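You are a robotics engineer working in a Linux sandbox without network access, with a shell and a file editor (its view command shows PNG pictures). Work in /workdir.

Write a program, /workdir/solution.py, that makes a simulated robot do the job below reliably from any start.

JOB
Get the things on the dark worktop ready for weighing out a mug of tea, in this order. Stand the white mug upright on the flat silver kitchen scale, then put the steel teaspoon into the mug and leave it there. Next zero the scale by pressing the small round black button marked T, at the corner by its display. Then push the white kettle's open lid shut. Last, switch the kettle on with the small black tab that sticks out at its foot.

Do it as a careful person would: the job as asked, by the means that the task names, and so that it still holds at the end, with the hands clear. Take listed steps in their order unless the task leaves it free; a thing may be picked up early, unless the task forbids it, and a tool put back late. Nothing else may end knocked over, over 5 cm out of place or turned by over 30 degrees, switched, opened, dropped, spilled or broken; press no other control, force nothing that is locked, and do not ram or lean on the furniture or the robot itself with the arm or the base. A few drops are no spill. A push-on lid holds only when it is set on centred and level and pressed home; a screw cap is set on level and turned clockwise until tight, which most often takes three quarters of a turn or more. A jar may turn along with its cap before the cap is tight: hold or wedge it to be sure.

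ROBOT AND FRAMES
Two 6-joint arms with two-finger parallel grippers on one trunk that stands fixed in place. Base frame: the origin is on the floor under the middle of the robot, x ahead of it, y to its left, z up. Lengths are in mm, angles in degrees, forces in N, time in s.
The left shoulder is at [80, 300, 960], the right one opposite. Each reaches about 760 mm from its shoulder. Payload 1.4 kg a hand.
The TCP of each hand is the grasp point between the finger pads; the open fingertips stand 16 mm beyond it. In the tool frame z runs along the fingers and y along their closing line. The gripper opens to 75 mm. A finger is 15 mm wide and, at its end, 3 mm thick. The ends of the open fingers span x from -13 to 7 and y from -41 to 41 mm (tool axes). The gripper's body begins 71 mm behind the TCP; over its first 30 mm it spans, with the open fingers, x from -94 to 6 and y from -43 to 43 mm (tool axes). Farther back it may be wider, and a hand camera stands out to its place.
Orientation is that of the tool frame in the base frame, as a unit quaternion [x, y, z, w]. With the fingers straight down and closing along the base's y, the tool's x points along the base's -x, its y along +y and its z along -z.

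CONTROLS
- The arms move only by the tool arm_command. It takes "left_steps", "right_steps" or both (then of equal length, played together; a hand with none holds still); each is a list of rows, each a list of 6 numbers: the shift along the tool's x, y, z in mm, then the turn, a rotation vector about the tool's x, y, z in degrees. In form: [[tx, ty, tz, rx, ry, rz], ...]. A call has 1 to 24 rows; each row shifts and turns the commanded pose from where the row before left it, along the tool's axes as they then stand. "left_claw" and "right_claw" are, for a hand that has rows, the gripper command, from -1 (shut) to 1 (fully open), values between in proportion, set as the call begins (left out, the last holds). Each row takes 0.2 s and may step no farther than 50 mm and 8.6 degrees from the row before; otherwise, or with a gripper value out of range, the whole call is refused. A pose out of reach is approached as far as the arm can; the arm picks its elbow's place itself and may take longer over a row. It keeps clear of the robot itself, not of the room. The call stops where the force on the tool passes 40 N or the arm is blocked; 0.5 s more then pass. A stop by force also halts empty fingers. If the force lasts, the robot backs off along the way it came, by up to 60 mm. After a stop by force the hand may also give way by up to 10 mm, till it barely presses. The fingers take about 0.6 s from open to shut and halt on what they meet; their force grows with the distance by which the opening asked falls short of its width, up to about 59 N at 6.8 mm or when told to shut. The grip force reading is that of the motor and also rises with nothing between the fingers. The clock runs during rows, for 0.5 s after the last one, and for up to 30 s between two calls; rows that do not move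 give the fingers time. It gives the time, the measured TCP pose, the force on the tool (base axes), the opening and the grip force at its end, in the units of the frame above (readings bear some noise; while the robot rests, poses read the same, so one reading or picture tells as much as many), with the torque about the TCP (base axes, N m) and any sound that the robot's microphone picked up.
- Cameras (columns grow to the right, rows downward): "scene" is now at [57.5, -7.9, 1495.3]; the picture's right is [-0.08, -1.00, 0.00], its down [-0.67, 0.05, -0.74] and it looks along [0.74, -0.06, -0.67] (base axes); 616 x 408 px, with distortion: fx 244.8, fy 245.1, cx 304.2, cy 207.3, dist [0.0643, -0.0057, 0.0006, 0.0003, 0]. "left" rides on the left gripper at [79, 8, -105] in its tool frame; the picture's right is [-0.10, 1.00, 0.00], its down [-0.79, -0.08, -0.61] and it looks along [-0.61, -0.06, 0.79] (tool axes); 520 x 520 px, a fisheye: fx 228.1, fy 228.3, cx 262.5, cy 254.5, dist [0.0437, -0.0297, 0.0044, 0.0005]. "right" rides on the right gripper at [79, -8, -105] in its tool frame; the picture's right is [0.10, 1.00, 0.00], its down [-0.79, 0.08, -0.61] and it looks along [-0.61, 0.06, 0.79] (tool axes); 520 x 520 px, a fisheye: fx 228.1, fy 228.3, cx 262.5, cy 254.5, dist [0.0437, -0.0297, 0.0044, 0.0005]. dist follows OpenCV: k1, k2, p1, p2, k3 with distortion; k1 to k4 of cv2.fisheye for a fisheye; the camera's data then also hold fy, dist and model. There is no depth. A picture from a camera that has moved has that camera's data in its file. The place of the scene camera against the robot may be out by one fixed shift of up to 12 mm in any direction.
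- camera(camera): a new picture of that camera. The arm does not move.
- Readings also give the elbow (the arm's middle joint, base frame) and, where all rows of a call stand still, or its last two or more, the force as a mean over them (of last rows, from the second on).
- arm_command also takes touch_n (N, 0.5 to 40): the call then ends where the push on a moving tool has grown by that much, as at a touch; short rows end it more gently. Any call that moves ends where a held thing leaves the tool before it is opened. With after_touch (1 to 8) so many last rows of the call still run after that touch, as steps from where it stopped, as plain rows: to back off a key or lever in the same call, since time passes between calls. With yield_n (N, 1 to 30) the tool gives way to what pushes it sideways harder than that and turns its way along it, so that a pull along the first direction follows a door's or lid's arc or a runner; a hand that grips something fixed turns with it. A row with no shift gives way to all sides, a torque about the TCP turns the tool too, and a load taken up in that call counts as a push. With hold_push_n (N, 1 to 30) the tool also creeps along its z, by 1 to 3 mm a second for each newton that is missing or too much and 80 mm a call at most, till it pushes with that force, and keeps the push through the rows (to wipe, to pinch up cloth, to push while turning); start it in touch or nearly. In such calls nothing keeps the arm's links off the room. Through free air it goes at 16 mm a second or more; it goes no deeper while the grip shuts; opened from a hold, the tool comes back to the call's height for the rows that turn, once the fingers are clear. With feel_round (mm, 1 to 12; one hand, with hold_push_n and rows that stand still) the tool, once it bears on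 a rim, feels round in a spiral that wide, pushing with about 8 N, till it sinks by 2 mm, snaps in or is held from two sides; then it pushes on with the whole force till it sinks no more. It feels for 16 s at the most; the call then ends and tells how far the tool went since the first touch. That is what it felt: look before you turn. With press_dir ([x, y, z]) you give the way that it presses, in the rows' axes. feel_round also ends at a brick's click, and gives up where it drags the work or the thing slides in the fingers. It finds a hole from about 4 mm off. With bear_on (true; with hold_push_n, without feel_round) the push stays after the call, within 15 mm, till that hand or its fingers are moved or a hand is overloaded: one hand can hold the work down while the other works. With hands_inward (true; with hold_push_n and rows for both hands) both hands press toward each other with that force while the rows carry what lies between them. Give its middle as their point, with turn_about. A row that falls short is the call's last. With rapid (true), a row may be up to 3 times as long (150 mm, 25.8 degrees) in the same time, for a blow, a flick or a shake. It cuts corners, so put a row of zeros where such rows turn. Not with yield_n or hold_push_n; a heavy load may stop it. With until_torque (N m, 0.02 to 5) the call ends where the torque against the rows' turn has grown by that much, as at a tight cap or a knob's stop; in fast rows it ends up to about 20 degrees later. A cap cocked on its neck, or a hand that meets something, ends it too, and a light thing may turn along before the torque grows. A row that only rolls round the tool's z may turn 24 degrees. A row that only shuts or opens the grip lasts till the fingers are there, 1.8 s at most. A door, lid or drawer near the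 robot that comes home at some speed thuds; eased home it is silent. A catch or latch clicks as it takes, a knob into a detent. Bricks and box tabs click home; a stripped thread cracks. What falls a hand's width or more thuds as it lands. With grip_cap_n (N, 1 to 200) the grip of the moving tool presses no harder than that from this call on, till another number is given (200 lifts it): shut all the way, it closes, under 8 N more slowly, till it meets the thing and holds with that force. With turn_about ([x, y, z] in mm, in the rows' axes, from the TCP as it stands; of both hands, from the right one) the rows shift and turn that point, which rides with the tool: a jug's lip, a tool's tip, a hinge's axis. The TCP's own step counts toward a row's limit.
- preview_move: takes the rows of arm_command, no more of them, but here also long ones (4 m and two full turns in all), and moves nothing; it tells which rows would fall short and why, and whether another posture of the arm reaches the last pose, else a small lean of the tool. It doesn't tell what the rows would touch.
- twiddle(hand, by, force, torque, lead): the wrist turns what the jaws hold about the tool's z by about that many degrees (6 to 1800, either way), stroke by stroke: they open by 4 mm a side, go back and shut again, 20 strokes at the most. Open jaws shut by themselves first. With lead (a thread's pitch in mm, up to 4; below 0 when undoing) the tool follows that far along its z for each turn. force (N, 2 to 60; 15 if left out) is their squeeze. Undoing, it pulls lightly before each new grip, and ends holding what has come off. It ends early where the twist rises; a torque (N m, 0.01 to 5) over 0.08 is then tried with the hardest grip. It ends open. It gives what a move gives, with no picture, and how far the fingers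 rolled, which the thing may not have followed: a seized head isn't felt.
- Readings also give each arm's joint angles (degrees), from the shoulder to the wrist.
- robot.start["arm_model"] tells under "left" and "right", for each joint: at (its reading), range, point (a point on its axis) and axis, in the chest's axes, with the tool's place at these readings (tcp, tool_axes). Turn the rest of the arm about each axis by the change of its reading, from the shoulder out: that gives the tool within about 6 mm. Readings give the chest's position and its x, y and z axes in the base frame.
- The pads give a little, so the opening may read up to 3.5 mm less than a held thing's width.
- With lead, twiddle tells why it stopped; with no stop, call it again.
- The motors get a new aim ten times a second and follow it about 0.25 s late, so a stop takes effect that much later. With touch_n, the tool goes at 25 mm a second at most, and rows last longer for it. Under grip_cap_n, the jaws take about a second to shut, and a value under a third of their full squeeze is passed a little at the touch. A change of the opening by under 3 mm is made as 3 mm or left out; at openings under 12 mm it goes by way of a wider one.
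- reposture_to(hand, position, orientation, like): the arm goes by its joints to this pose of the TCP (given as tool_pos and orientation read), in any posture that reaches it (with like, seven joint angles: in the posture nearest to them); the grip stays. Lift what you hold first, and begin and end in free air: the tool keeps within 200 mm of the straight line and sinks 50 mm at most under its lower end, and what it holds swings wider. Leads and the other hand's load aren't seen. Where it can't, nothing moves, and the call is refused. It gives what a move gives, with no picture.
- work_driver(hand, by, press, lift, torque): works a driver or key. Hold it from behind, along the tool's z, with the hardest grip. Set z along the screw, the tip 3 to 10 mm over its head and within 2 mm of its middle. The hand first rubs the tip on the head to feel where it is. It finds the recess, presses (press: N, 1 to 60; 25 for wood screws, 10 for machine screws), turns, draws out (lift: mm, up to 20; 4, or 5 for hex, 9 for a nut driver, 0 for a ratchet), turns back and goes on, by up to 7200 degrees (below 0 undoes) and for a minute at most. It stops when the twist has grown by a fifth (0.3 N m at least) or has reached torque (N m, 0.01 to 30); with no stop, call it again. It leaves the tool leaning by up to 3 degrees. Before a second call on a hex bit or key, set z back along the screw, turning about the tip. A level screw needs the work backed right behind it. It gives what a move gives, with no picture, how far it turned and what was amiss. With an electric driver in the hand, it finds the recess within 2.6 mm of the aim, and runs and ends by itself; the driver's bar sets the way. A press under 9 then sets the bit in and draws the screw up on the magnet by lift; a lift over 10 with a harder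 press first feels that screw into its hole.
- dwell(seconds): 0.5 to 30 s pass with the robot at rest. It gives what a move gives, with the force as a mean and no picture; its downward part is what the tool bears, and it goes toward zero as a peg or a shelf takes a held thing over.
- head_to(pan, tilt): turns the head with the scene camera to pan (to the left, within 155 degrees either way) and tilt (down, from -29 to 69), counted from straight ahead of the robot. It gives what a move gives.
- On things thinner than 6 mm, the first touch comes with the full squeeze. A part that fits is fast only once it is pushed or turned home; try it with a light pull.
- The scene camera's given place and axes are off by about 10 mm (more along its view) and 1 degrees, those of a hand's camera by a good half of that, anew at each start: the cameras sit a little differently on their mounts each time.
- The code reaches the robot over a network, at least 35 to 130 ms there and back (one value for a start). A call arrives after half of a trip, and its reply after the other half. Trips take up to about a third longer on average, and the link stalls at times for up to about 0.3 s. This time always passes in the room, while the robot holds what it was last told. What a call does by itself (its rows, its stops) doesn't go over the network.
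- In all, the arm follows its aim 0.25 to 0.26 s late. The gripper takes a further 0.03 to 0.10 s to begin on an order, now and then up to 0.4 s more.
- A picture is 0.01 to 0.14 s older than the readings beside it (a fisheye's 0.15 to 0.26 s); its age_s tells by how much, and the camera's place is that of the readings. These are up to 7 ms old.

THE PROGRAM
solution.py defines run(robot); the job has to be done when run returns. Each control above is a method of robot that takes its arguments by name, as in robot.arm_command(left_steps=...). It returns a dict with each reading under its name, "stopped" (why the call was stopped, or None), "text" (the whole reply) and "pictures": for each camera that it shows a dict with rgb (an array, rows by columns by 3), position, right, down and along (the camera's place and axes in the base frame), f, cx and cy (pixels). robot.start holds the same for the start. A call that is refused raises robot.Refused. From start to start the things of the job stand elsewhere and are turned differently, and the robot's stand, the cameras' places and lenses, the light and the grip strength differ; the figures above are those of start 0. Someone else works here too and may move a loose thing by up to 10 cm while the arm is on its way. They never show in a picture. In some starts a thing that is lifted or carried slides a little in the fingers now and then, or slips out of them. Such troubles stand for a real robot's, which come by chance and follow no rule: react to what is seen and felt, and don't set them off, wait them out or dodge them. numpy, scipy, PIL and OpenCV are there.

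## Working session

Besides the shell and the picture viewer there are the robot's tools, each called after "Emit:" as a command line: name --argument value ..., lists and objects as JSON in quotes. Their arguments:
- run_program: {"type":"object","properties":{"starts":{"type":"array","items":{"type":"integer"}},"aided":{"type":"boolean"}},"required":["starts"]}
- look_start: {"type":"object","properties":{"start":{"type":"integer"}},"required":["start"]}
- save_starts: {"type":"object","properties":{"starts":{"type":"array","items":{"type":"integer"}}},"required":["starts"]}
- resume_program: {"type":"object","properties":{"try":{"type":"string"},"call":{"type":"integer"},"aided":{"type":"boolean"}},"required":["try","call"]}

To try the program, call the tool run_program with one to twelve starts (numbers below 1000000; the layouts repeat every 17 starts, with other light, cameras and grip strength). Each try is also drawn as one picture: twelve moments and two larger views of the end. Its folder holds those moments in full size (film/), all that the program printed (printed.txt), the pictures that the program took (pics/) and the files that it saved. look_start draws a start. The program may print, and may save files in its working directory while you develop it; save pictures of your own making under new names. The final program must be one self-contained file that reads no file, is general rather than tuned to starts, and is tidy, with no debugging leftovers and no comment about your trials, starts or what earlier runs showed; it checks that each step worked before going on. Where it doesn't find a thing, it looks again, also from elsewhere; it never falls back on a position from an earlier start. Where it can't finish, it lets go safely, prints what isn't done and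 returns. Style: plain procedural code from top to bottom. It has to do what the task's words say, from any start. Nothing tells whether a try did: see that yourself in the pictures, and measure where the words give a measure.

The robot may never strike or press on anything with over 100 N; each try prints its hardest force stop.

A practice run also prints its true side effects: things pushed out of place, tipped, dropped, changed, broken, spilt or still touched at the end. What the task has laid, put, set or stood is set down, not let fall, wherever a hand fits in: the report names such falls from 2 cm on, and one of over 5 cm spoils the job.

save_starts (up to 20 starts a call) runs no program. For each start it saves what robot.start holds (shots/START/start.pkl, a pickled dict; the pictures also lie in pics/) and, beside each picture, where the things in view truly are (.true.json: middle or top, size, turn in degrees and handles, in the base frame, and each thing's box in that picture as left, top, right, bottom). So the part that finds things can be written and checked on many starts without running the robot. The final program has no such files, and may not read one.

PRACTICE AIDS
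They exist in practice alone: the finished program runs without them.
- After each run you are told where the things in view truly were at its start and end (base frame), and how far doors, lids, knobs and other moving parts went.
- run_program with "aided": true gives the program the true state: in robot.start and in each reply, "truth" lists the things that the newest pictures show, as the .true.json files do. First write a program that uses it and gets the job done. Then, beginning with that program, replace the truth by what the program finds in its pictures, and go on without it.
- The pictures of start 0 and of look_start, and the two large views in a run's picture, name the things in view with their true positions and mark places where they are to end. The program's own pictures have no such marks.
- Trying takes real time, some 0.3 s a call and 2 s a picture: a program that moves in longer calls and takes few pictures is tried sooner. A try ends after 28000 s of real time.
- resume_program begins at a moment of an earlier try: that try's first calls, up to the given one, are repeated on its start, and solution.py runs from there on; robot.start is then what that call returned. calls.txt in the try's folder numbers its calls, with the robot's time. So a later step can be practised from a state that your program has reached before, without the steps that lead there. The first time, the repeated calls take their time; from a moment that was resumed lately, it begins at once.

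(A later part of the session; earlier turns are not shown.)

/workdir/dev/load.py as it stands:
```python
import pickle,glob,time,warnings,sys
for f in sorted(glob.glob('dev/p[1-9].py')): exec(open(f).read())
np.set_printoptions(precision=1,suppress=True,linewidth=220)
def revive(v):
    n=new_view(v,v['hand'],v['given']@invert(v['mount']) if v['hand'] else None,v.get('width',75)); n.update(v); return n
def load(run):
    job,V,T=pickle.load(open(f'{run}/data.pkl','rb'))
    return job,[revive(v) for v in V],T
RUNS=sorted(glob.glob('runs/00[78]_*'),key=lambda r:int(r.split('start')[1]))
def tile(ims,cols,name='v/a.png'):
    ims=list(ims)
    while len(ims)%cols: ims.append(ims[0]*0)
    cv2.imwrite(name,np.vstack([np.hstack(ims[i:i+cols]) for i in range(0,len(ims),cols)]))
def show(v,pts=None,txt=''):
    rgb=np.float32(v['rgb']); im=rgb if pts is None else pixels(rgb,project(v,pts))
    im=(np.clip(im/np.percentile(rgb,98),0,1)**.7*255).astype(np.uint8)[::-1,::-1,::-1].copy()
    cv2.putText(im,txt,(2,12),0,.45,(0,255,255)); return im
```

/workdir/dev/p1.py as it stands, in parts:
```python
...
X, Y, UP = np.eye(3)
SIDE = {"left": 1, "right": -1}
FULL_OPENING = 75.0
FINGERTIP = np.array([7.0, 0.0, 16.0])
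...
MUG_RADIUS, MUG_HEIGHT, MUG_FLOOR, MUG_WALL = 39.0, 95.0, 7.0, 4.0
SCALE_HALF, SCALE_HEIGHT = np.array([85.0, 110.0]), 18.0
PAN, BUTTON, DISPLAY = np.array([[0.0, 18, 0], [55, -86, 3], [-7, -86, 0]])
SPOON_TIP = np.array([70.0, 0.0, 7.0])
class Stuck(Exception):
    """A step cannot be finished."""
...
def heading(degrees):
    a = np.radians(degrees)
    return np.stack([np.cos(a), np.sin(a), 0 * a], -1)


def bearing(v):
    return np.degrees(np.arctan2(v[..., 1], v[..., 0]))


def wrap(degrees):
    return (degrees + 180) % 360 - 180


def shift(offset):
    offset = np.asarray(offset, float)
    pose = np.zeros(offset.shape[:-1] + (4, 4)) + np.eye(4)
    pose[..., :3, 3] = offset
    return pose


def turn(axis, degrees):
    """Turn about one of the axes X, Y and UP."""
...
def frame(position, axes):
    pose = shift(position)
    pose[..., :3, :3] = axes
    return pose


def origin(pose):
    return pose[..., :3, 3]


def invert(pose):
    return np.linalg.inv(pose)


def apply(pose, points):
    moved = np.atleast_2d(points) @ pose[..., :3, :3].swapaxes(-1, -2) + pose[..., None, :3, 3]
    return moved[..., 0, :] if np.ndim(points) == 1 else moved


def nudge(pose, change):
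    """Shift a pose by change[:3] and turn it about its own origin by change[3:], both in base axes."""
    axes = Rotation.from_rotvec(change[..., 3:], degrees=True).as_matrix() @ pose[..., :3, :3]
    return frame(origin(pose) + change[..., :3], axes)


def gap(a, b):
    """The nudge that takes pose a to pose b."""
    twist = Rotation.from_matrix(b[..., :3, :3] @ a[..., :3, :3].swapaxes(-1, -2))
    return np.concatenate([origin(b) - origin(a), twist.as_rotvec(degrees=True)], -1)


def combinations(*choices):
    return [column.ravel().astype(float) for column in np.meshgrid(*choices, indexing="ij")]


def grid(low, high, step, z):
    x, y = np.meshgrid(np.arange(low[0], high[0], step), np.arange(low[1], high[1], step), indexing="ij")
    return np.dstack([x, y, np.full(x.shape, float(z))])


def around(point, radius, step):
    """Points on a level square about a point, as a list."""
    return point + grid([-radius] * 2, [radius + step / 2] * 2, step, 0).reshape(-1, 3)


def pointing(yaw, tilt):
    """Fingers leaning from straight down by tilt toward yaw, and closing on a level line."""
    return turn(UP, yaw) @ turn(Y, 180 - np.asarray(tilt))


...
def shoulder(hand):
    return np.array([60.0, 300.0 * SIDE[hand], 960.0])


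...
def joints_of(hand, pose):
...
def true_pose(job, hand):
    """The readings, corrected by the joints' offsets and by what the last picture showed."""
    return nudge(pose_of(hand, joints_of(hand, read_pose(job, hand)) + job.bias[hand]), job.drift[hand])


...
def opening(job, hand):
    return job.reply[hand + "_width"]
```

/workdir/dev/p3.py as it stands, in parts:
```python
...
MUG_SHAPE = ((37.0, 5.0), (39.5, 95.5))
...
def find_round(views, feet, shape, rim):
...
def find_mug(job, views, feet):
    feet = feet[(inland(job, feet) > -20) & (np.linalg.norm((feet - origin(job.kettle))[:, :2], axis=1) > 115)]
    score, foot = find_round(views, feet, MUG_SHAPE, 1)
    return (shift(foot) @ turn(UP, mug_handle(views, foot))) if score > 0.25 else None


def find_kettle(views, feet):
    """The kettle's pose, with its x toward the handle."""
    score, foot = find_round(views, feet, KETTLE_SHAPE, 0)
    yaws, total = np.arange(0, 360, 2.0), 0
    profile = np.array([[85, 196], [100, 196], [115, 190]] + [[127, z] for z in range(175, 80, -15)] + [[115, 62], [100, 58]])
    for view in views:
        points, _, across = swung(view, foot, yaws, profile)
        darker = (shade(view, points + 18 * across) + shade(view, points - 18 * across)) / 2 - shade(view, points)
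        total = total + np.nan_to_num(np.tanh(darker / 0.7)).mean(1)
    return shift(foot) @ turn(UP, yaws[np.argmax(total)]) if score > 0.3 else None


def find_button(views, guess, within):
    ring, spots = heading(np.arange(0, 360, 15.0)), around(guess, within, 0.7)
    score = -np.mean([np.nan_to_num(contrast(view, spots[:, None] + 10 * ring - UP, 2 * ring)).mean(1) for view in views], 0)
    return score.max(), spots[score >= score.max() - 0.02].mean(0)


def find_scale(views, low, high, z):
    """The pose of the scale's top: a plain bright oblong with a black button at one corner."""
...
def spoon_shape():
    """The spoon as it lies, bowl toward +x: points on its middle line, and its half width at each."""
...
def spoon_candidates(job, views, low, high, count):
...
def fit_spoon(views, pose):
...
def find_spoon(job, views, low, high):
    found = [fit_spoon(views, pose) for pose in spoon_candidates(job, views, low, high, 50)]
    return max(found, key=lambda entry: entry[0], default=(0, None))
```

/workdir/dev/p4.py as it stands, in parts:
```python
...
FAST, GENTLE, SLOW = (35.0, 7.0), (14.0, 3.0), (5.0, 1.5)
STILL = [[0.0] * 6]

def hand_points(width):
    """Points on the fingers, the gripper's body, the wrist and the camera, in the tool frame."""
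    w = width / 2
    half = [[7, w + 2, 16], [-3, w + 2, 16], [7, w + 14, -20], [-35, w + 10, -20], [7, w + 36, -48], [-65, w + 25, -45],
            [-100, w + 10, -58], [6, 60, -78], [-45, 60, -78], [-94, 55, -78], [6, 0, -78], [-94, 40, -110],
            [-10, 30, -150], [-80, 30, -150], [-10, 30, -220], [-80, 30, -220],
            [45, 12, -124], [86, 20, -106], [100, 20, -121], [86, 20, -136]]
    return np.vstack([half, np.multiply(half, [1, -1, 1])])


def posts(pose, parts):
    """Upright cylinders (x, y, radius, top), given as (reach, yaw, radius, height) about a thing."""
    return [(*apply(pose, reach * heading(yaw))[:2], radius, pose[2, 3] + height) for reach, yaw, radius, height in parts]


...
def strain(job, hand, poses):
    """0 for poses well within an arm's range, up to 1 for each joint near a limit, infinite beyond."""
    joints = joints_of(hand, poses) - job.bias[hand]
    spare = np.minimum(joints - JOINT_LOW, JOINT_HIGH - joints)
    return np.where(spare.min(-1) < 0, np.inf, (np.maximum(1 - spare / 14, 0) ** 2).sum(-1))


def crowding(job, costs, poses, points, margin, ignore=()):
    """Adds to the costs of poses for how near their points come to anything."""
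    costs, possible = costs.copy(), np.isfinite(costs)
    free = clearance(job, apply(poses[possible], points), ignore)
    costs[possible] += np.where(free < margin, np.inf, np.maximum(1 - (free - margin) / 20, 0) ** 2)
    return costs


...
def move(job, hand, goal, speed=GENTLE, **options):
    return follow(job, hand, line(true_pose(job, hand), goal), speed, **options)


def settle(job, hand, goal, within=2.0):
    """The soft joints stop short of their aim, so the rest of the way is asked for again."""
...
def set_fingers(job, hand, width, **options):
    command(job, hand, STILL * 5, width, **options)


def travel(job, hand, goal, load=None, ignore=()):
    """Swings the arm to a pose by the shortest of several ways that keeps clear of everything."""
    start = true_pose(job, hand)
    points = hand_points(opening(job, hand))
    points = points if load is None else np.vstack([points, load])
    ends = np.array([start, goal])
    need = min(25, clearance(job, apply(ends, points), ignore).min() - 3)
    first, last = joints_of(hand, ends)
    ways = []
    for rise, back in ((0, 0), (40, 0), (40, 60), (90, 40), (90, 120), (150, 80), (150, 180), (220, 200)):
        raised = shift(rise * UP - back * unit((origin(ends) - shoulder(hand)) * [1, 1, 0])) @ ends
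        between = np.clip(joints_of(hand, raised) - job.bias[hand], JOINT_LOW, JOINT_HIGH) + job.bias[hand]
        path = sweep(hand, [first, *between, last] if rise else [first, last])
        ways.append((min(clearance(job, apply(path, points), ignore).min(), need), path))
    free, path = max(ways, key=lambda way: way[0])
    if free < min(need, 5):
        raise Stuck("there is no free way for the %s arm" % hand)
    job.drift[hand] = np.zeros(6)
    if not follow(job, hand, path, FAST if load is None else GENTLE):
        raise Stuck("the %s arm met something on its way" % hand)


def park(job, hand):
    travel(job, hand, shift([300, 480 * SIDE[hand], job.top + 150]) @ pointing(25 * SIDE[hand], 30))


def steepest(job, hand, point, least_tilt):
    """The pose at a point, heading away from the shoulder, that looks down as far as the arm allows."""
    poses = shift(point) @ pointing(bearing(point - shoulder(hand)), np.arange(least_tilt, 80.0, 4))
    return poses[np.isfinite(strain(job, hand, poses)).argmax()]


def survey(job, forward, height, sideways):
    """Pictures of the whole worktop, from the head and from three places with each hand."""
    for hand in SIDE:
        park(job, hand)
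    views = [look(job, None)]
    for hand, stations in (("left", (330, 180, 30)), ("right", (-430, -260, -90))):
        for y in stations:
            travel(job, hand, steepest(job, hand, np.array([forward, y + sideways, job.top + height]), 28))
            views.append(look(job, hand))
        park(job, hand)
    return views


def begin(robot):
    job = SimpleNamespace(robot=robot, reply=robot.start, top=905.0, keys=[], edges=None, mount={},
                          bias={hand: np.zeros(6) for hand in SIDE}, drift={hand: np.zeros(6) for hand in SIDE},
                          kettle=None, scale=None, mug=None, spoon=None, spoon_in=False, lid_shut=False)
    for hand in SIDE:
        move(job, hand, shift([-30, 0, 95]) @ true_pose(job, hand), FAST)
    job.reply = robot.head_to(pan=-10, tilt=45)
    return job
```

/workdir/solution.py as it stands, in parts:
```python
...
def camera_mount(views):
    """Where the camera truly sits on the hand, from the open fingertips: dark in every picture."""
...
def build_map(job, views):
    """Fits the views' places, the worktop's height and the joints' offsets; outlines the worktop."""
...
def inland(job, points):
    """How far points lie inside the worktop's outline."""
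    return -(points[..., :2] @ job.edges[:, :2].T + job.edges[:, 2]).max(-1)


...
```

```bash
cd /workdir; python3 - <<'E'
s=open('dev/p3.py').read()
s=s.replace("if score > 0.25 else None\n\n\ndef find_kettle","if score > 0.36 else None\n\n\ndef find_kettle").replace("[np.argmax(total)]) if score > 0.3 else None","[np.argmax(total)]) if score > 0.45 else None")
s=s.replace('''    found = [fit_spoon(views, pose) for pose in spoon_candidates(job, views, low, high, 50)]
    return max(found, key=lambda entry: entry[0], default=(0, None))
''','''    found = [fit_spoon(views, pose) for pose in spoon_candidates(job, views, low, high, 50)]
    score, pose = max(found, key=lambda entry: entry[0], default=(0, None))
    return pose if score > 0.95 else None
''')
s=s.replace('''    feet = feet[(inland(job, feet) > -20) &''','''    feet = feet[(inland(job, feet) > -40) &''')
open('dev/p3.py','w').write(s)
s=open('dev/p4.py').read()
a=s.index('def hand_points'); b=s.index('def posts')
s=s[:a]+'''def hand_points(width):
    """Points on the fingers (their tips first), the gripper's body, the wrist and the camera, in the tool frame."""
    w = width / 2
    half = np.array([[7, w + 3, 16], [-4, w + 3, 16], [7, w + 11, -20], [-30, w + 9, -20], [7, w + 25, -50],
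                     [-55, w + 25, -45], [-100, w + 10, -58], [6, 60, -78], [-45, 60, -78], [-94, 55, -78], [6, 0, -78],
                     [-94, 40, -110], [-10, 30, -150], [-80, 30, -150], [-10, 30, -220], [-80, 30, -220],
                     [45, 12, -124], [86, 20, -106], [100, 20, -121], [86, 20, -136]])
    return np.stack([half, half * [1, -1, 1]], 1).reshape(-1, 3)


'''+s[b:]
a=s.index('def park'); b=s.index('def steepest')
s=s[:a]+'''def park(job, hand):
    rest = shift([300, 480 * SIDE[hand], job.top + 150]) @ pointing(25 * SIDE[hand], 30)
    if np.linalg.norm(origin(true_pose(job, hand)) - origin(rest)) > 50:
        travel(job, hand, rest)


def reach(job, hand, goal):
    """Takes an empty hand to a pose, with the other one out of the way."""
    park(job, "left" if hand == "right" else "right")
    travel(job, hand, goal)


def cheapest(costs, what):
    if not np.isfinite(costs).any():
        raise Stuck("neither arm can " + what)
    return np.unravel_index(np.argmin(costs), np.shape(costs))


def nearer_hand(point):
    return min(SIDE, key=lambda hand: np.linalg.norm(point - shoulder(hand)))


def look_at(job, hand, target, aside=0, far=210, slope=55):
    """A picture of a spot, from as near as can be to this distance, slope and angle to the arm's own direction."""
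    swing, tip, distance, tilt = combinations(aside * np.array([1, 0.6, 0.3]) + [0, 15, -15], np.arange(25, 80, 10),
                                              far * np.array([1, 1.2, 1.5, 1.9, 2.4]), np.arange(15, 80, 10))
    yaw = bearing(target - shoulder(hand)) + swing
    poses = shift(target) @ pointing(yaw, 90 - tip) @ shift(-UP * distance[:, None])
    poses = shift(origin(poses)) @ pointing(yaw, tilt) @ shift(-origin(job.mount[hand]))
    costs = (strain(job, hand, poses) + np.abs(swing - aside) / 30 + np.abs(tip - slope) / 20 + 2 * distance / far
             + np.where((tip + tilt > 66) & (tip + tilt < 105), np.abs(tip + tilt - 85) / 60, np.inf))
    reach(job, hand, poses[cheapest(crowding(job, costs, poses, hand_points(FULL_OPENING), 25), "look there")])
    return look(job, hand)


'''+s[b:]
s=s.replace('''    points = hand_points(opening(job, hand))
    points = points if load is None else np.vstack([points, load])
''','''    points = hand_points(opening(job, hand))
    points = points if load is None else np.vstack([points, load])
''')
open('dev/p4.py','w').write(s)
E
cat > dev/p5.py <<'E'


# ---------------------------------------------------------------- planning a transfer

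BACK_OFF, LIFT = 70.0, 38.0
OPENINGS = {"mug": 46.0, "spoon": 32.0}


def outline(thing):
    """Points on a thing, in its own frame."""
    if thing == "spoon":
        middle, half = spoon_shape()
        return np.vstack([(middle + half)[::5], (middle - half)[::5]])
    ring = MUG_RADIUS * heading(np.arange(0, 360, 30.0))
    return np.vstack([ring, ring + MUG_HEIGHT * UP, [[62, 0, 26], [77, 0, 50]]])


def mug_grips():
    """Pinches of the mug's wall, away from its handle: the tool's pose in the mug's frame, twice, and a cost."""
    angle, side, tilt = combinations(np.arange(60, 301, 15), (90, -90), (35, 45, 55))
    end = 11 * np.cos(np.radians(tilt))
    depth = (36 - end) / np.tan(np.radians(tilt))
    tip = ((MUG_RADIUS - MUG_WALL / 2) * heading(angle) + (18 - end)[:, None] * heading(angle + side)
           + (MUG_HEIGHT - depth)[:, None] * UP)
    grips = shift(tip) @ pointing(angle + side, tilt) @ shift(-FINGERTIP)
    return grips, grips, np.maximum(1.5 - np.abs(wrap(angle)) / 70, 0) + np.maximum(tilt - 45, 0) / 25


def spoon_grips():
    """Pinches of the spoon's handle: the tool's pose in the spoon's frame before and after they line it up, and a cost."""
    yaw, tilt, lean, askew = combinations((0, 180), (-12, 0, 12, 24, 35, 45), (0, 12, -12, 24, -24), (0, 20, -20, 40, -40))
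    held = turn(X, lean) @ pointing(yaw, tilt) @ shift([-2, 0, -11])
    held = shift(-UP * apply(held, hand_points(6)[:4])[..., 2].min(1, keepdims=True)) @ held
    return shift(-25 * X) @ turn(UP, askew) @ held, shift(-25 * X) @ held, (lean / 20) ** 2 + (askew / 25) ** 2


def mug_goals(job):
    """Poses of the mug on the pan, each with a pose to come to it from, and a cost."""
    off, direction, yaw = combinations((0, 9, 18), np.arange(0, 360, 60), np.arange(0, 360, 15))
    goals = job.scale @ shift(PAN + off[:, None] * heading(direction)) @ turn(UP, yaw)
    by_button = np.maximum(1 - np.abs(wrap(yaw - bearing(BUTTON - PAN))) / 70, 0)
    return goals, shift((LIFT - SCALE_HEIGHT) * UP) @ goals, (off / 18) ** 2 + by_button


def spoon_goals(job):
    """Poses of the spoon, bowl down and just off the mug's floor, each with one over the rim, and a cost."""
    lean, direction, spin = combinations((4, 12, 20, 28), np.arange(0, 360, 30), np.arange(0, 360, 15))
    upright = turn(UP, direction) @ turn(Y, lean) @ turn(UP, spin) @ turn(Y, 90) @ shift(-SPOON_TIP)
    low = (MUG_FLOOR + 13) * UP - 32 * np.tan(np.radians(lean))[:, None] * heading(direction)
    return shift(origin(job.mug) + low) @ upright, shift(origin(job.mug) + (MUG_HEIGHT + 20) * UP) @ upright, (lean / 18) ** 2


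def work_cost(job, hand, thing, tools, above):
    """The cost of gripping or letting go at these poses, and of coming and going."""
    costs = strain(job, hand, tools)
    possible = np.isfinite(costs)
    costs[possible] += (strain(job, hand, above[possible]) + strain(job, hand, tools[possible] @ shift(-BACK_OFF * UP))) / 2
    points = hand_points(OPENINGS[thing])
    costs = crowding(job, costs, tools, points[4:], 7, (thing,))
    return crowding(job, costs, tools, points[:4], 5, (thing, "top"))


def table_cost(job, hand, thing, tools):
    return work_cost(job, hand, thing, tools, shift(LIFT * UP) @ tools)


def way_cost(job, thing, start, ends):
    """The cost of carrying a thing low and straight to each of these poses."""
    change = gap(start, ends) * [1, 1, 0, 1, 1, 1]
    costs = np.zeros(len(ends))
    for share in np.linspace(0.15, 1, 8) if thing == "mug" else ():
        poses = nudge(shift(LIFT * UP) @ start, share * change)
        costs = np.maximum(costs, crowding(job, np.zeros(len(ends)), poses, outline(thing), 4, (thing, "top", "scale", "spoon")))
    return costs + np.linalg.norm(change[:, :2], axis=1) / 1000


def plan_transfer(job, thing):
    """The next move of a thing: to its goal if one arm can take it there, or else to a spot from which one can."""
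    start = getattr(job, thing)
    grips, held, grip_cost = mug_grips() if thing == "mug" else spoon_grips()
    goals, entries, goal_cost = mug_goals(job) if thing == "mug" else spoon_goals(job)
    kinds, kind = np.unique(held, axis=0, return_inverse=True)
    kind = kind.ravel()
    take = {hand: grip_cost + table_cost(job, hand, thing, start @ grips) for hand in SIDE}
    finish = {hand: (goal_cost + work_cost(job, hand, thing, goals @ kinds[:, None], entries @ kinds[:, None]))[kind]
              for hand in SIDE}
    options = []
    for hand in SIDE:
        costs = take[hand][:, None] + finish[hand] + way_cost(job, thing, start, goals)
        g, n = np.unravel_index(costs.argmin(), costs.shape)
        options.append((costs.min(), hand, g, goals[n], entries[n], True))
    if min(option[0] for option in options) > 2.5:
        x, y, yaw = combinations(np.arange(390, 660, 25), np.arange(-250, 251, 25), np.arange(0, 360, 20))
        spots = shift(np.column_stack([x, y, 0 * x + job.top])) @ turn(UP, yaw)
        spot_cost = np.where(inland(job, apply(spots, outline(thing))).min(1) > 20, 2.5, np.inf)
        spot_cost = crowding(job, spot_cost, spots, outline(thing), 14, (thing, "top"))
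        spots, spot_cost = spots[np.isfinite(spot_cost)], spot_cost[np.isfinite(spot_cost)]
        onward = np.full(len(spots), np.inf)
        for hand in SIDE:
            rest = grip_cost + finish[hand].min(1)
            for g in np.argsort(rest)[:60]:
                onward = np.minimum(onward, rest[g] + table_cost(job, hand, thing, spots @ grips[g]))
        spot_cost = spot_cost + onward + way_cost(job, thing, start, spots)
        for hand in SIDE:
            for g in np.argsort(take[hand])[:40]:
                costs = take[hand][g] + spot_cost + table_cost(job, hand, thing, spots @ held[g])
                if np.isfinite(costs).any():
                    options.append((costs.min(), hand, g, spots[costs.argmin()], shift(LIFT * UP) @ spots[costs.argmin()], False))
    cost, hand, g, goal, entry, final = options[cheapest([option[0] for option in options], "move the " + thing)[0]]
    return SimpleNamespace(hand=hand, grip=grips[g], held=held[g], goal=goal, entry=entry, final=final, cost=cost)


# ---------------------------------------------------------------- the steps

def map_the_worktop(job):
    for forward, height, sideways in ((470, 180, 0), (440, 200, 40), (480, 170, -40)):
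        job.keys, job.kettle, job.mug, job.scale, job.spoon = [], None, None, None, None
        views = survey(job, forward, height, sideways)
        job.mount = {hand: camera_mount([view for view in views if view["hand"] == hand]) for hand in SIDE}
        if not (build_map(job, views) and build_map(job, views)):
            continue
        feet = grid(WORKTOP[0], WORKTOP[1], 7.0, job.top).reshape(-1, 3)
        job.kettle = find_kettle(views, feet)
        job.scale = find_scale(views, *WORKTOP, job.top + SCALE_HEIGHT)
        if job.kettle is not None and job.scale is not None:
            job.mug = find_mug(job, views, feet)
            job.spoon = find_spoon(job, views[1:], *WORKTOP)
            return
    raise Stuck("the kettle and the scale were not both found")


def find_again(job, thing, views, low, high):
    if thing == "spoon":
        return find_spoon(job, views, low, high)
    return find_mug(job, views, grid(low, high, 6.0, job.top).reshape(-1, 3))


def search(job, thing, hand=None, near=None):
    """Looks for a thing round where it last was, from more and more sides, and then all over the worktop."""
    if near is not None:
        hand, views = hand or nearer_hand(near), []
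        for aside in (0, 40, -40):
            views.append(look_at(job, hand, near + 50 * UP * (thing == "mug"), aside))
            found = find_again(job, thing, views, near[:2] - 140, near[:2] + 140) if thing == "spoon" or len(views) == 3 else None
            if found is not None:
                return found
    for forward, height, sideways in ((490, 175, 50), (460, 200, -30)):
        found = find_again(job, thing, survey(job, forward, height, sideways)[1:], *WORKTOP)
        if found is not None:
            return found
    raise Stuck("the %s was not found" % thing)


def seen_in_place(job, thing, view):
    """The thing's pose by a close view, or None if it is no longer there."""
    if thing == "spoon":
        return job.spoon if fit_spoon([view], job.spoon)[0] > 0.7 else None
    score, foot = find_round([view], around(origin(job.mug), 120, 5.0), MUG_SHAPE, 1)
    return frame(foot, job.mug[:3, :3]) if score > 0.3 and np.linalg.norm(foot - origin(job.mug)) < 15 else None


def holding(job, hand):
    return 1.5 < opening(job, hand) < 16


def lower(job, hand, goal, force):
    """Goes to a pose slowly and keeps on till the hand is there or meets something; returns how far above it is."""
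    for _ in range(4):
        before = origin(true_pose(job, hand))
        move(job, hand, goal, SLOW, touch_n=force)
        now = origin(true_pose(job, hand))
        if now[2] - goal[2, 3] < 1.5 or before[2] - now[2] < 0.7:
            break
    return now[2] - goal[2, 3]


def back_off(job, hand):
    move(job, hand, true_pose(job, hand) @ shift(-BACK_OFF * UP))


def grasp(job, thing, plan):
    """Grips the thing and lifts it a little, or leaves it and returns False."""
    hand, tool = plan.hand, getattr(job, thing) @ plan.grip
    set_fingers(job, hand, OPENINGS[thing])
    settle(job, hand, tool @ shift(-BACK_OFF * UP))
    if thing == "spoon":
        move(job, hand, shift(12 * UP) @ tool)
        settle(job, hand, shift(12 * UP) @ tool)
    if lower(job, hand, shift(-2 * UP) @ tool, 8) < 10:
        set_fingers(job, hand, 0)
        if holding(job, hand):
            move(job, hand, shift(LIFT * UP) @ tool, SLOW)
            settle(job, hand, shift(LIFT * UP) @ tool, 3)
            if holding(job, hand):
                return True
    set_fingers(job, hand, OPENINGS[thing])
    back_off(job, hand)
    return False


def deliver(job, thing, plan):
    """Carries the held thing to the plan's goal and lets go; returns False if it was lost on the way."""
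    hand, entry, goal = plan.hand, plan.entry @ plan.held, plan.goal @ plan.held
    if thing == "mug":
        move(job, hand, entry)
    else:
        travel(job, hand, entry, apply(invert(plan.held), outline(thing)), (thing,))
    look(job, hand)
    settle(job, hand, entry)
    kept = holding(job, hand)
    if kept:
        lower(job, hand, goal if thing == "spoon" and plan.final else shift(-3 * UP) @ goal, 6)
        kept = holding(job, hand)
    look(job, hand)
    for width in (14, OPENINGS[thing]):
        set_fingers(job, hand, width)
    back_off(job, hand)
    return kept


def transfer(job, thing):
    """Moves a thing to its goal, in as many hops and attempts as it takes."""
    doubted = False
    for _ in range(10):
        if getattr(job, thing) is None:
            setattr(job, thing, search(job, thing))
        plan = plan_transfer(job, thing)
        if thing == "spoon":
            job.spoon = search(job, thing, plan.hand, origin(job.spoon))
            plan = plan_transfer(job, thing)
        start = getattr(job, thing)
        reach(job, plan.hand, start @ plan.grip @ shift(-BACK_OFF * UP))
        seen = seen_in_place(job, thing, look(job, plan.hand))
        if seen is None and not (doubted and thing == "spoon"):
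            doubted = True
            if thing == "mug":
                job.mug = search(job, thing, plan.hand, origin(start))
            continue
        setattr(job, thing, start if seen is None else seen)
        done = grasp(job, thing, plan) and deliver(job, thing, plan)
        set_fingers(job, plan.hand, FULL_OPENING)
        if not done:
            setattr(job, thing, search(job, thing, plan.hand, origin(start)))
            continue
        setattr(job, thing, plan.goal)
        if plan.final:
            return plan.hand
    raise Stuck("the %s could not be moved" % thing)


def press_pose(job, point, yaws, tilts, ignore):
    """The hand and pose that best put the shut fingertips on a point."""
    yaw, tilt = combinations(yaws, tilts)
    poses = shift(point) @ pointing(yaw, tilt) @ shift(-FINGERTIP)
    wish = np.abs(wrap(yaw - yaws[0])) / 90 + np.abs(tilt - tilts[0]) / 20
    costs = [crowding(job, wish + strain(job, hand, poses) + strain(job, hand, shift(35 * UP) @ poses), poses,
                      hand_points(0)[4:], 8, ignore) for hand in SIDE]
    h, n = cheapest(costs, "reach it")
    return list(SIDE)[h], poses[n]


def tap(job, hand, depth, force):
    """Presses straight down, by depth at the most, and lets go again in the same call."""
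    down = -true_pose(job, hand)[2, :3]
    count = min(int(np.ceil(depth / 2)), 20)
    rows = [[*(down * depth / count).tolist(), 0, 0, 0]] * count + STILL + [[*(-10 * down).tolist(), 0, 0, 0]] * 3
    command(job, hand, rows, touch_n=force, after_touch=4)


def zero_scale(job):
    button = apply(job.scale, BUTTON)
    hand, tool = press_pose(job, button, bearing(button - shoulder(nearer_hand(button))) + np.array([0, 15, -15, 30, -30, 50, -50]), (25, 35, 45), ())
    look_at(job, hand, apply(job.scale, DISPLAY), far=170)
    reach(job, hand, shift(35 * UP) @ tool)
    score, seen = find_button([look(job, hand)], button, 12)
    tool = shift(seen - button) @ tool
    set_fingers(job, hand, 0)
    move(job, hand, shift(10 * UP) @ tool)
    settle(job, hand, shift(10 * UP) @ tool, 1.5)
    look(job, hand)
    tap(job, hand, 22, 6)
    set_fingers(job, hand, FULL_OPENING)
    look(job, hand)
    look_at(job, hand, apply(job.scale, DISPLAY), far=170)


def shut_lid(job):
    side = np.sign(apply(invert(job.kettle), shoulder("right"))[1])
    angles = np.r_[105, np.linspace(85, 0, 18)]
    tips = apply(job.kettle @ shift([62, 0, 215]) @ turn(Y, angles), np.array([-68, 32 * side, 14]))
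    yaw, tilt = combinations(bearing(tips[9] - shoulder("right")) + np.array([0, 10, -10]), np.arange(80, 116, 5))
    paths = shift(tips)[None] @ (pointing(yaw, tilt) @ shift(-FINGERTIP))[:, None]
    costs = strain(job, "right", paths).mean(1) + (tilt - 80) / 20
    path = paths[cheapest(costs, "reach the lid")]
    hand = "right"
    look_at(job, hand, origin(job.kettle) + 230 * UP, far=300, slope=25)
    set_fingers(job, hand, 0)
    reach(job, hand, path[0] @ shift(-80 * UP))
    look(job, hand)
    move(job, hand, path[0])
    settle(job, hand, path[0], 3)
    look(job, hand)
    follow(job, hand, np.concatenate([true_pose(job, hand)[None], path[1:10]]), SLOW, touch_n=15)
    look(job, hand)
    follow(job, hand, np.concatenate([true_pose(job, hand)[None], path[10:]]), SLOW, touch_n=15)
    look(job, hand)
    tap(job, hand, 25, 10)
    look(job, hand)
    move(job, hand, true_pose(job, hand) @ shift(-100 * UP))
    job.lid_shut = True
    set_fingers(job, hand, FULL_OPENING)
    look_at(job, hand, origin(job.kettle) + 230 * UP, far=300, slope=25)


def switch_on(job):
    tab = apply(job.kettle, 114 * heading(-60) + 42 * UP)
    hand, tool = press_pose(job, tab, bearing(origin(job.kettle) - tab) + np.array([0, 15, -15, 30, -30, 45, -45]), (40, 45, 50, 55), ())
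    look_at(job, hand, tab, -40, far=170, slope=45)
    look_at(job, hand, tab, 0, far=170, slope=45)
    reach(job, hand, shift(35 * UP) @ tool @ shift(-20 * UP))
    look(job, hand)
    set_fingers(job, hand, 0)
    move(job, hand, shift(12 * UP) @ tool)
    settle(job, hand, shift(12 * UP) @ tool, 1.5)
    look(job, hand)
    tap(job, hand, 32, 8)
    look(job, hand)
    back_off(job, hand)
    set_fingers(job, hand, FULL_OPENING)
    look_at(job, hand, tab, 0, far=170, slope=45)
    look_at(job, hand, tab, -40, far=170, slope=45)


def run(robot):
    job = begin(robot)
    try:
        map_the_worktop(job)
        hand = transfer(job, "mug")
        look_at(job, hand, origin(job.mug) + 50 * UP)
        hand = transfer(job, "spoon")
        job.spoon_in = True
        look_at(job, hand, origin(job.mug) + 80 * UP)
        zero_scale(job)
        shut_lid(job)
        switch_on(job)
    except Stuck as reason:
        print("Not done:", reason)
    for hand in SIDE:
        park(job, hand)
E
sed -i 's/^FULL_OPENING = 75.0/WORKTOP = np.array([[350.0, -640.0], [880.0, 420.0]])\nFULL_OPENING = 75.0/' dev/p1.py
cat > dev/debug.py <<'E'


# ======== development logging (not part of the final program)
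import pickle as _pk, time as _tm, traceback as _tb, functools as _ft
_LOG, _VIEWS, _STACK, _JOB = [], [], [], []
def _n(v, d=0):
    return " ".join(("%." + str(d) + "f") % x for x in np.ravel(v))
def _p(pose):
    return "None" if pose is None else "[%s yaw %.0f]" % (_n(origin(pose)), bearing(pose[:3, 0]))
def _say(s):
    _LOG.append("  " * len(_STACK) + s)
def _wrap(name, before=None, after=None):
    f = globals()[name]
    def g(*a, **k):
        _say(name + " " + (before(*a, **k) if before else ""))
        _STACK.append(name); t = _tm.process_time()
        try:
            r = f(*a, **k)
        finally:
            _STACK.pop()
        if after: _say("= " + after(r, *a, **k) + " (%.1fs)" % (_tm.process_time() - t))
        return r
    globals()[name] = g
_CALLS = [0]
def _count(robot):
    class R:
        Refused, start = robot.Refused, robot.start
        def __getattr__(self, n):
            def f(**k):
                _CALLS[0] += 1
                return getattr(robot, n)(**k)
            return f
    return R()
_command, _look, _run, _begin, _follow = command, look, run, begin, follow
def command(job, hand, rows, width=None, **o):
    r = _command(job, hand, rows, width, **o); q = job.reply
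    extra = [l for l in q["text"].splitlines() if ":" not in l or l.split(":")[0] not in q]
    _say("#%d t%.0f %s %s %s tip[%s] F[%s] w%.1f g%.0f %s %s" % (_CALLS[0], q["t"], hand[0], "" if width is None else "W%d" % width, o.get("touch_n", ""), _n(apply(true_pose(job, hand), FINGERTIP) - job.top * UP, 1),
         _n(q[hand + "_contact_force"]), opening(job, hand), q[hand + "_grasp_force"], q["stopped"] or "", (" ".join(extra) + " " + str(q.get("sound", "")))[:200]))
    return r
def follow(job, hand, path, speed, **o):
    r = _follow(job, hand, path, speed, **o)
    _LOG[-1] += " miss[%s]" % _n(gap(path[-1], true_pose(job, hand)))
    return r
def look(job, hand):
    v = _look(job, hand); v["tag"] = "/".join(_STACK); v["call"] = _CALLS[0]
    if hand: v["width"] = opening(job, hand)
    v["state"] = {k: getattr(job, k, None) for k in ("mug", "spoon", "scale", "kettle")}
    _VIEWS.append(v); _say("#%d LOOK %d %s drift[%s]" % (_CALLS[0], len(_VIEWS) - 1, hand, _n(job.drift[hand], 1) if hand else ""))
    return v
def begin(robot):
    _JOB.append(_begin(_count(robot))); return _JOB[0]
_wrap("map_the_worktop", after=lambda r, j: "top %.1f kettle %s scale %s mug %s spoon %s" % (j.top, _p(j.kettle), _p(j.scale), _p(j.mug), _p(j.spoon)))
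_wrap("plan_transfer", lambda j, t: t + _p(getattr(j, t)), lambda r, j, t: "%s final=%s cost %.1f goal %s J[%s] -> J[%s]" % (r.hand, r.final, r.cost, _p(r.goal), _n(joints_of(r.hand, getattr(j, t) @ r.grip)), _n(joints_of(r.hand, r.goal @ r.held))))
_wrap("search", lambda j, t, *a: t, lambda r, *a: _p(r))
_wrap("seen_in_place", None, lambda r, *a: _p(r))
for _f in ("grasp", "deliver", "lower"): _wrap(_f, None, lambda r, *a: str(r))
for _f in ("transfer", "zero_scale", "shut_lid", "switch_on", "tap", "travel", "settle", "look_at", "back_off"): _wrap(_f)
def run(robot):
    try:
        _run(robot)
    except Exception:
        print(_tb.format_exc()[-700:])
    job = _JOB[0]
    keep = ("rgb", "hand", "place", "given", "joints", "mount", "f", "fy", "cx", "cy", "dist", "model", "tag", "width", "position", "right", "down", "along", "call", "state")
    job.robot = job.keys = job.reply = None
    _pk.dump((job, [{k: v[k] for k in keep if k in v} for v in _VIEWS], None), open("data.pkl", "wb"))
    open("log.txt", "w").write("\n".join(_LOG) + "\n")
E
cat > dev/build.sh <<'E'
cd /workdir; if [ "$1" = final ]; then cat dev/p[1-9].py > solution.py; else cat dev/p[1-9].py dev/debug.py > solution.py; fi; python3 -m py_compile solution.py && wc -l solution.py
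E
sh dev/build.sh
cat > dev/t.py <<'E'
exec(open('dev/load.py').read())
for r in RUNS:
    job,V,T=pickle.load(open(f'{r}/data.pkl','rb')); job.spoon=V[0]['spoon']; job.keys=V[:7]; print(r[-2:],end=' ')
    for thing in ('mug','spoon'):
        for hop in range(4):
            t0=time.time()
            try: p=plan_transfer(job,thing)
            except Stuck as e: print(e); break
            print('   ',thing,p.hand,p.final,'%.1f'%p.cost,origin(getattr(job,thing))[:2].round(),'->',origin(p.goal)[:2].round(),np.int32(joints_of(p.hand,getattr(job,thing)@p.grip))[2:],np.int32(joints_of(p.hand,p.goal@p.held))[2:],'%.1fs'%(time.time()-t0))
            setattr(job,thing,p.goal)
            if p.final: break
E
python3 dev/t.py
```

```text
1211 solution.py
34     mug right False 3.8 [ 648. -354.] -> [565.  25.] [67 21  9 -6] [ 65  26 -24  18] 0.8s
    mug left True 0.7 [565.  25.] -> [650. 203.] [ 58  31 -28  22] [65 24  6 -4] 0.2s
    spoon right False 5.3 [ 616. -115.] -> [540.   0.] [ 63  26  13 -29] [ 66  31  27 -46] 0.9s
    spoon left True 2.3 [540.   0.] -> [659. 202.] [  71   43   -6 -101] [ 88  -6 -18   5] 0.3s
35     mug right False 3.2 [ 512. -404.] -> [540. -75.] [97 25  1 -1] [ 69  46 -32  39] 0.7s
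    mug left True 0.6 [540. -75.] -> [625. 105.] [64 22 -8  6] [ 64  28 -21  15] 0.2s
    spoon right True 1.7 [ 559. -205.] -> [628. 108.] [  78   52   -7 -108] [ 69 -13  -3   0] 0.3s
36     mug right True 2.1 [ 514. -385.] -> [592.  31.] [ 96  37  47 -49] [50 30  9 -7] 0.2s
    spoon right True 1.9 [ 570. -227.] -> [601.  34.] [65 59  9 98] [81 -5 -6  1] 0.3s
37     mug right False 3.2 [ 560. -298.] -> [540.   0.] [ 65  45 -30  35] [ 60  42  23 -26] 0.9s
    mug left True 0.6 [540.   0.] -> [624. 191.] [ 63  37 -15  16] [ 54  42 -12  13] 0.2s
    spoon right False 3.7 [563. -97.] -> [515.   0.] [ 77  22 -12  12] [ 59  42  33 -42] 0.9s
    spoon left True 1.3 [515.   0.] -> [633. 188.] [  58   62   -8 -103] [ 95  -8 -20   6] 0.3s
38     mug right False 3.0 [ 540. -186.] -> [540. -75.] [ 81  44  33 -41] [73 32 -7  7] 0.9s
    mug left True 0.7 [540. -75.] -> [643. 187.] [64 23  9 -6] [62 26 -7  5] 0.2s
    spoon right False 7.4 [645. -47.] -> [515. 175.] [ 62  24  21 -51] [ 60  21   9 -40] 0.9s
    spoon left True 1.3 [515. 175.] -> [650. 181.] [67 62  3 75] [ 99 -30 -30   2] 0.2s
39     mug right False 3.6 [ 521. -230.] -> [ 540. -100.] [ 69  50  35 -45] [ 63  59 -39  55] 0.8s
    mug left True 1.0 [ 540. -100.] -> [637. 187.] [56 26 -6  4] [ 63  32 -30  24] 0.2s
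    spoon left False 4.0 [565. -31.] -> [515.   0.] [ 71  24  12 -12] [ 70  41 -36  47] 1.0s
    spoon left True 1.7 [515.   0.] -> [646. 184.] [  61   60   -8 -103] [ 91  -7 -20   6] 0.2s
40     mug right False 3.0 [ 548. -172.] -> [540. -75.] [ 86  30  16 -16] [77 30  0  0] 0.8s
    mug left True 0.7 [540. -75.] -> [645. 180.] [64 21  4 -3] [61 26 -8  5] 0.2s
    spoon left False 4.1 [586.   0.] -> [515.  50.] [72 22  8 -9] [ 76  43 -38  54] 1.0s
    spoon left True 1.7 [515.  50.] -> [654. 176.] [ 70  57 -10 -97] [ 89  -7 -19   6] 0.2s
41     mug right False 3.2 [ 571. -188.] -> [ 540. -100.] [ 65  40  23 -25] [ 69  51 -36  48] 0.7s
    mug left True 0.9 [ 540. -100.] -> [646. 184.] [ 57  26 -16  12] [ 60  33 -30  24] 0.2s
    spoon left False 5.9 [599.   6.] -> [515. 150.] [ 52  30 -12  29] [ 75  56 -44  89] 0.9s
    spoon left True 1.3 [515. 150.] -> [654. 178.] [64 63  3 72] [ 99 -31 -29   2] 0.2s
42     mug right True 1.3 [ 492. -458.] -> [582.  37.] [ 71  50  49 -55] [ 52  30 -13  10] 0.2s
    spoon right True 1.7 [ 493. -208.] -> [589.  44.] [ 90  53 -12 -87] [83 -5  0  0] 0.3s
43     mug right True 1.8 [ 551. -469.] -> [591.  38.] [95 11  3 -2] [48 31  9 -6] 0.2s
    spoon right True 1.7 [ 478. -232.] -> [600.  41.] [96 51 12 87] [80 -4 -7  1] 0.3s
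44     mug right True 1.0 [ 520. -358.] -> [579.  38.] [109  10   7  -4] [54 29  8 -5] 0.2s
    spoon right True 2.3 [ 520. -116.] -> [586.  44.] [  85   50   -7 -110] [83 -5  0  0] 0.3s
45     mug right True 1.5 [ 500. -476.] -> [584.  45.] [102  12 -18  13] [50 30  9 -6] 0.2s
    spoon right True 1.1 [ 507. -247.] -> [591.  52.] [ 87  53 -12 -88] [81 -5  0  0] 0.3s
```

```bash
cd /workdir; ls; wc dev/p*.py dev/debug.py; cat dev/build.sh; cat dev/p1.py
```

```text
__pycache__
dev
dump.py
pics
runs
shots
solution.py
start0
v
  165   760  5687 dev/p1.py
  213  1431 10673 dev/p2.py
  222  1664 12246 dev/p3.py
  194  1271  9490 dev/p4.py
  349  2090 16193 dev/p5.py
   68   487  3610 dev/debug.py
 1211  7703 57899 total
cd /workdir; if [ "$1" = final ]; then cat dev/p[1-9].py > solution.py; else cat dev/p[1-9].py dev/debug.py > solution.py; fi; python3 -m py_compile solution.py && wc -l solution.py
"""Gets a mug, a teaspoon, a kitchen scale and a kettle ready for weighing out tea.

The hand cameras survey the worktop, whose speckle ties all pictures into one map and shows
where each hand truly is. Every step looks again from close by, acts, and checks its result.
Poses are 4x4 matrices in the base frame; lengths are in mm and angles in degrees.
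"""

from types import SimpleNamespace

import cv2
import numpy as np
from scipy import fft
from scipy.optimize import least_squares, minimize
from scipy.spatial import ConvexHull
from scipy.spatial.distance import cdist
from scipy.spatial.transform import Rotation

X, Y, UP = np.eye(3)
SIDE = {"left": 1, "right": -1}
WORKTOP = np.array([[350.0, -640.0], [880.0, 420.0]])
FULL_OPENING = 75.0
FINGERTIP = np.array([7.0, 0.0, 16.0])
JOINT_LOW = np.array([-100, -80, 39.5, -85, -82, -114])
JOINT_HIGH = np.array([100, 110, 160, 85, 82, 114])

MUG_RADIUS, MUG_HEIGHT, MUG_FLOOR, MUG_WALL = 39.0, 95.0, 7.0, 4.0
SCALE_HALF, SCALE_HEIGHT = np.array([85.0, 110.0]), 18.0
PAN, BUTTON, DISPLAY = np.array([[0.0, 18, 0], [55, -86, 3], [-7, -86, 0]])
SPOON_TIP = np.array([70.0, 0.0, 7.0])


class Stuck(Exception):
    """A step cannot be finished."""


# ---------------------------------------------------------------- geometry

def unit(v):
    return v / np.linalg.norm(v, axis=-1, keepdims=True)


def heading(degrees):
    a = np.radians(degrees)
    return np.stack([np.cos(a), np.sin(a), 0 * a], -1)


def bearing(v):
    return np.degrees(np.arctan2(v[..., 1], v[..., 0]))


def wrap(degrees):
    return (degrees + 180) % 360 - 180


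def shift(offset):
    offset = np.asarray(offset, float)
    pose = np.zeros(offset.shape[:-1] + (4, 4)) + np.eye(4)
    pose[..., :3, 3] = offset
    return pose


def turn(axis, degrees):
    """Turn about one of the axes X, Y and UP."""
    a, k = np.radians(degrees), axis.argmax()
    i, j = (k + 1) % 3, (k + 2) % 3
    pose = np.zeros(np.shape(a) + (4, 4)) + np.eye(4)
    pose[..., i, i] = pose[..., j, j] = np.cos(a)
    pose[..., j, i], pose[..., i, j] = np.sin(a), -np.sin(a)
    return pose


def frame(position, axes):
    pose = shift(position)
    pose[..., :3, :3] = axes
    return pose


def origin(pose):
    return pose[..., :3, 3]


def invert(pose):
    return np.linalg.inv(pose)


def apply(pose, points):
    moved = np.atleast_2d(points) @ pose[..., :3, :3].swapaxes(-1, -2) + pose[..., None, :3, 3]
    return moved[..., 0, :] if np.ndim(points) == 1 else moved


def nudge(pose, change):
    """Shift a pose by change[:3] and turn it about its own origin by change[3:], both in base axes."""
    axes = Rotation.from_rotvec(change[..., 3:], degrees=True).as_matrix() @ pose[..., :3, :3]
    return frame(origin(pose) + change[..., :3], axes)


def gap(a, b):
    """The nudge that takes pose a to pose b."""
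    twist = Rotation.from_matrix(b[..., :3, :3] @ a[..., :3, :3].swapaxes(-1, -2))
    return np.concatenate([origin(b) - origin(a), twist.as_rotvec(degrees=True)], -1)


def combinations(*choices):
    return [column.ravel().astype(float) for column in np.meshgrid(*choices, indexing="ij")]


def grid(low, high, step, z):
    x, y = np.meshgrid(np.arange(low[0], high[0], step), np.arange(low[1], high[1], step), indexing="ij")
    return np.dstack([x, y, np.full(x.shape, float(z))])


def around(point, radius, step):
    """Points on a level square about a point, as a list."""
    return point + grid([-radius] * 2, [radius + step / 2] * 2, step, 0).reshape(-1, 3)


def pointing(yaw, tilt):
    """Fingers leaning from straight down by tilt toward yaw, and closing on a level line."""
    return turn(UP, yaw) @ turn(Y, 180 - np.asarray(tilt))


# ---------------------------------------------------------------- the arms

def shoulder(hand):
    return np.array([60.0, 300.0 * SIDE[hand], 960.0])


def pose_of(hand, joints):
    j = np.moveaxis(joints, -1, 0)
    return (shift(shoulder(hand)) @ turn(UP, j[0]) @ shift(20 * X) @ turn(Y, j[1]) @ shift(264 * UP)
            @ turn(Y, j[2] - 13.76) @ shift(252.2 * UP) @ turn(Y, j[3] + 13.76) @ shift(74 * UP)
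            @ turn(X, -j[4]) @ turn(UP, j[5]) @ shift([44.1, 0, 166.3]))


def joints_of(hand, pose):
    x, z = pose[..., :3, 0], pose[..., :3, 2]
    wrist = origin(pose) - 166.3 * z - 44.1 * x - shoulder(hand)
    azimuth = bearing(wrist)
    out, across = heading(azimuth), heading(azimuth + 90)
    pitch = np.arctan2((z * out).sum(-1), z[..., 2]) % (2 * np.pi)
    swing_axis = out * np.cos(pitch)[..., None] - UP * np.sin(pitch)[..., None]
    swing = np.arcsin(np.clip((z * across).sum(-1), -1, 1))
    roll = np.arctan2((np.cross(swing_axis, x) * z).sum(-1), (swing_axis * x).sum(-1))
    far, high = (wrist * out).sum(-1) - 74 * np.sin(pitch) - 20, wrist[..., 2] - 74 * np.cos(pitch)
    bend = np.arccos(np.clip((far ** 2 + high ** 2 - 264 ** 2 - 252.2 ** 2) / (2 * 264 * 252.2), -1, 1))
    lift = np.arctan2(far, high) - np.arctan2(252.2 * np.sin(bend), 264 + 252.2 * np.cos(bend))
    elbow = bend + np.radians(13.76)
    return np.degrees(np.stack([np.radians(azimuth), lift, elbow, pitch - lift - elbow, swing, roll], -1))


def read_pose(job, hand):
    return frame(job.reply[hand + "_tool_pos"], Rotation.from_quat(job.reply[hand + "_orientation"]).as_matrix())


def true_pose(job, hand):
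    """The readings, corrected by the joints' offsets and by what the last picture showed."""
    return nudge(pose_of(hand, joints_of(hand, read_pose(job, hand)) + job.bias[hand]), job.drift[hand])


def as_read(job, hand, pose):
    return pose_of(hand, joints_of(hand, nudge(pose, -job.drift[hand])) - job.bias[hand])


def opening(job, hand):
    return job.reply[hand + "_width"]
```

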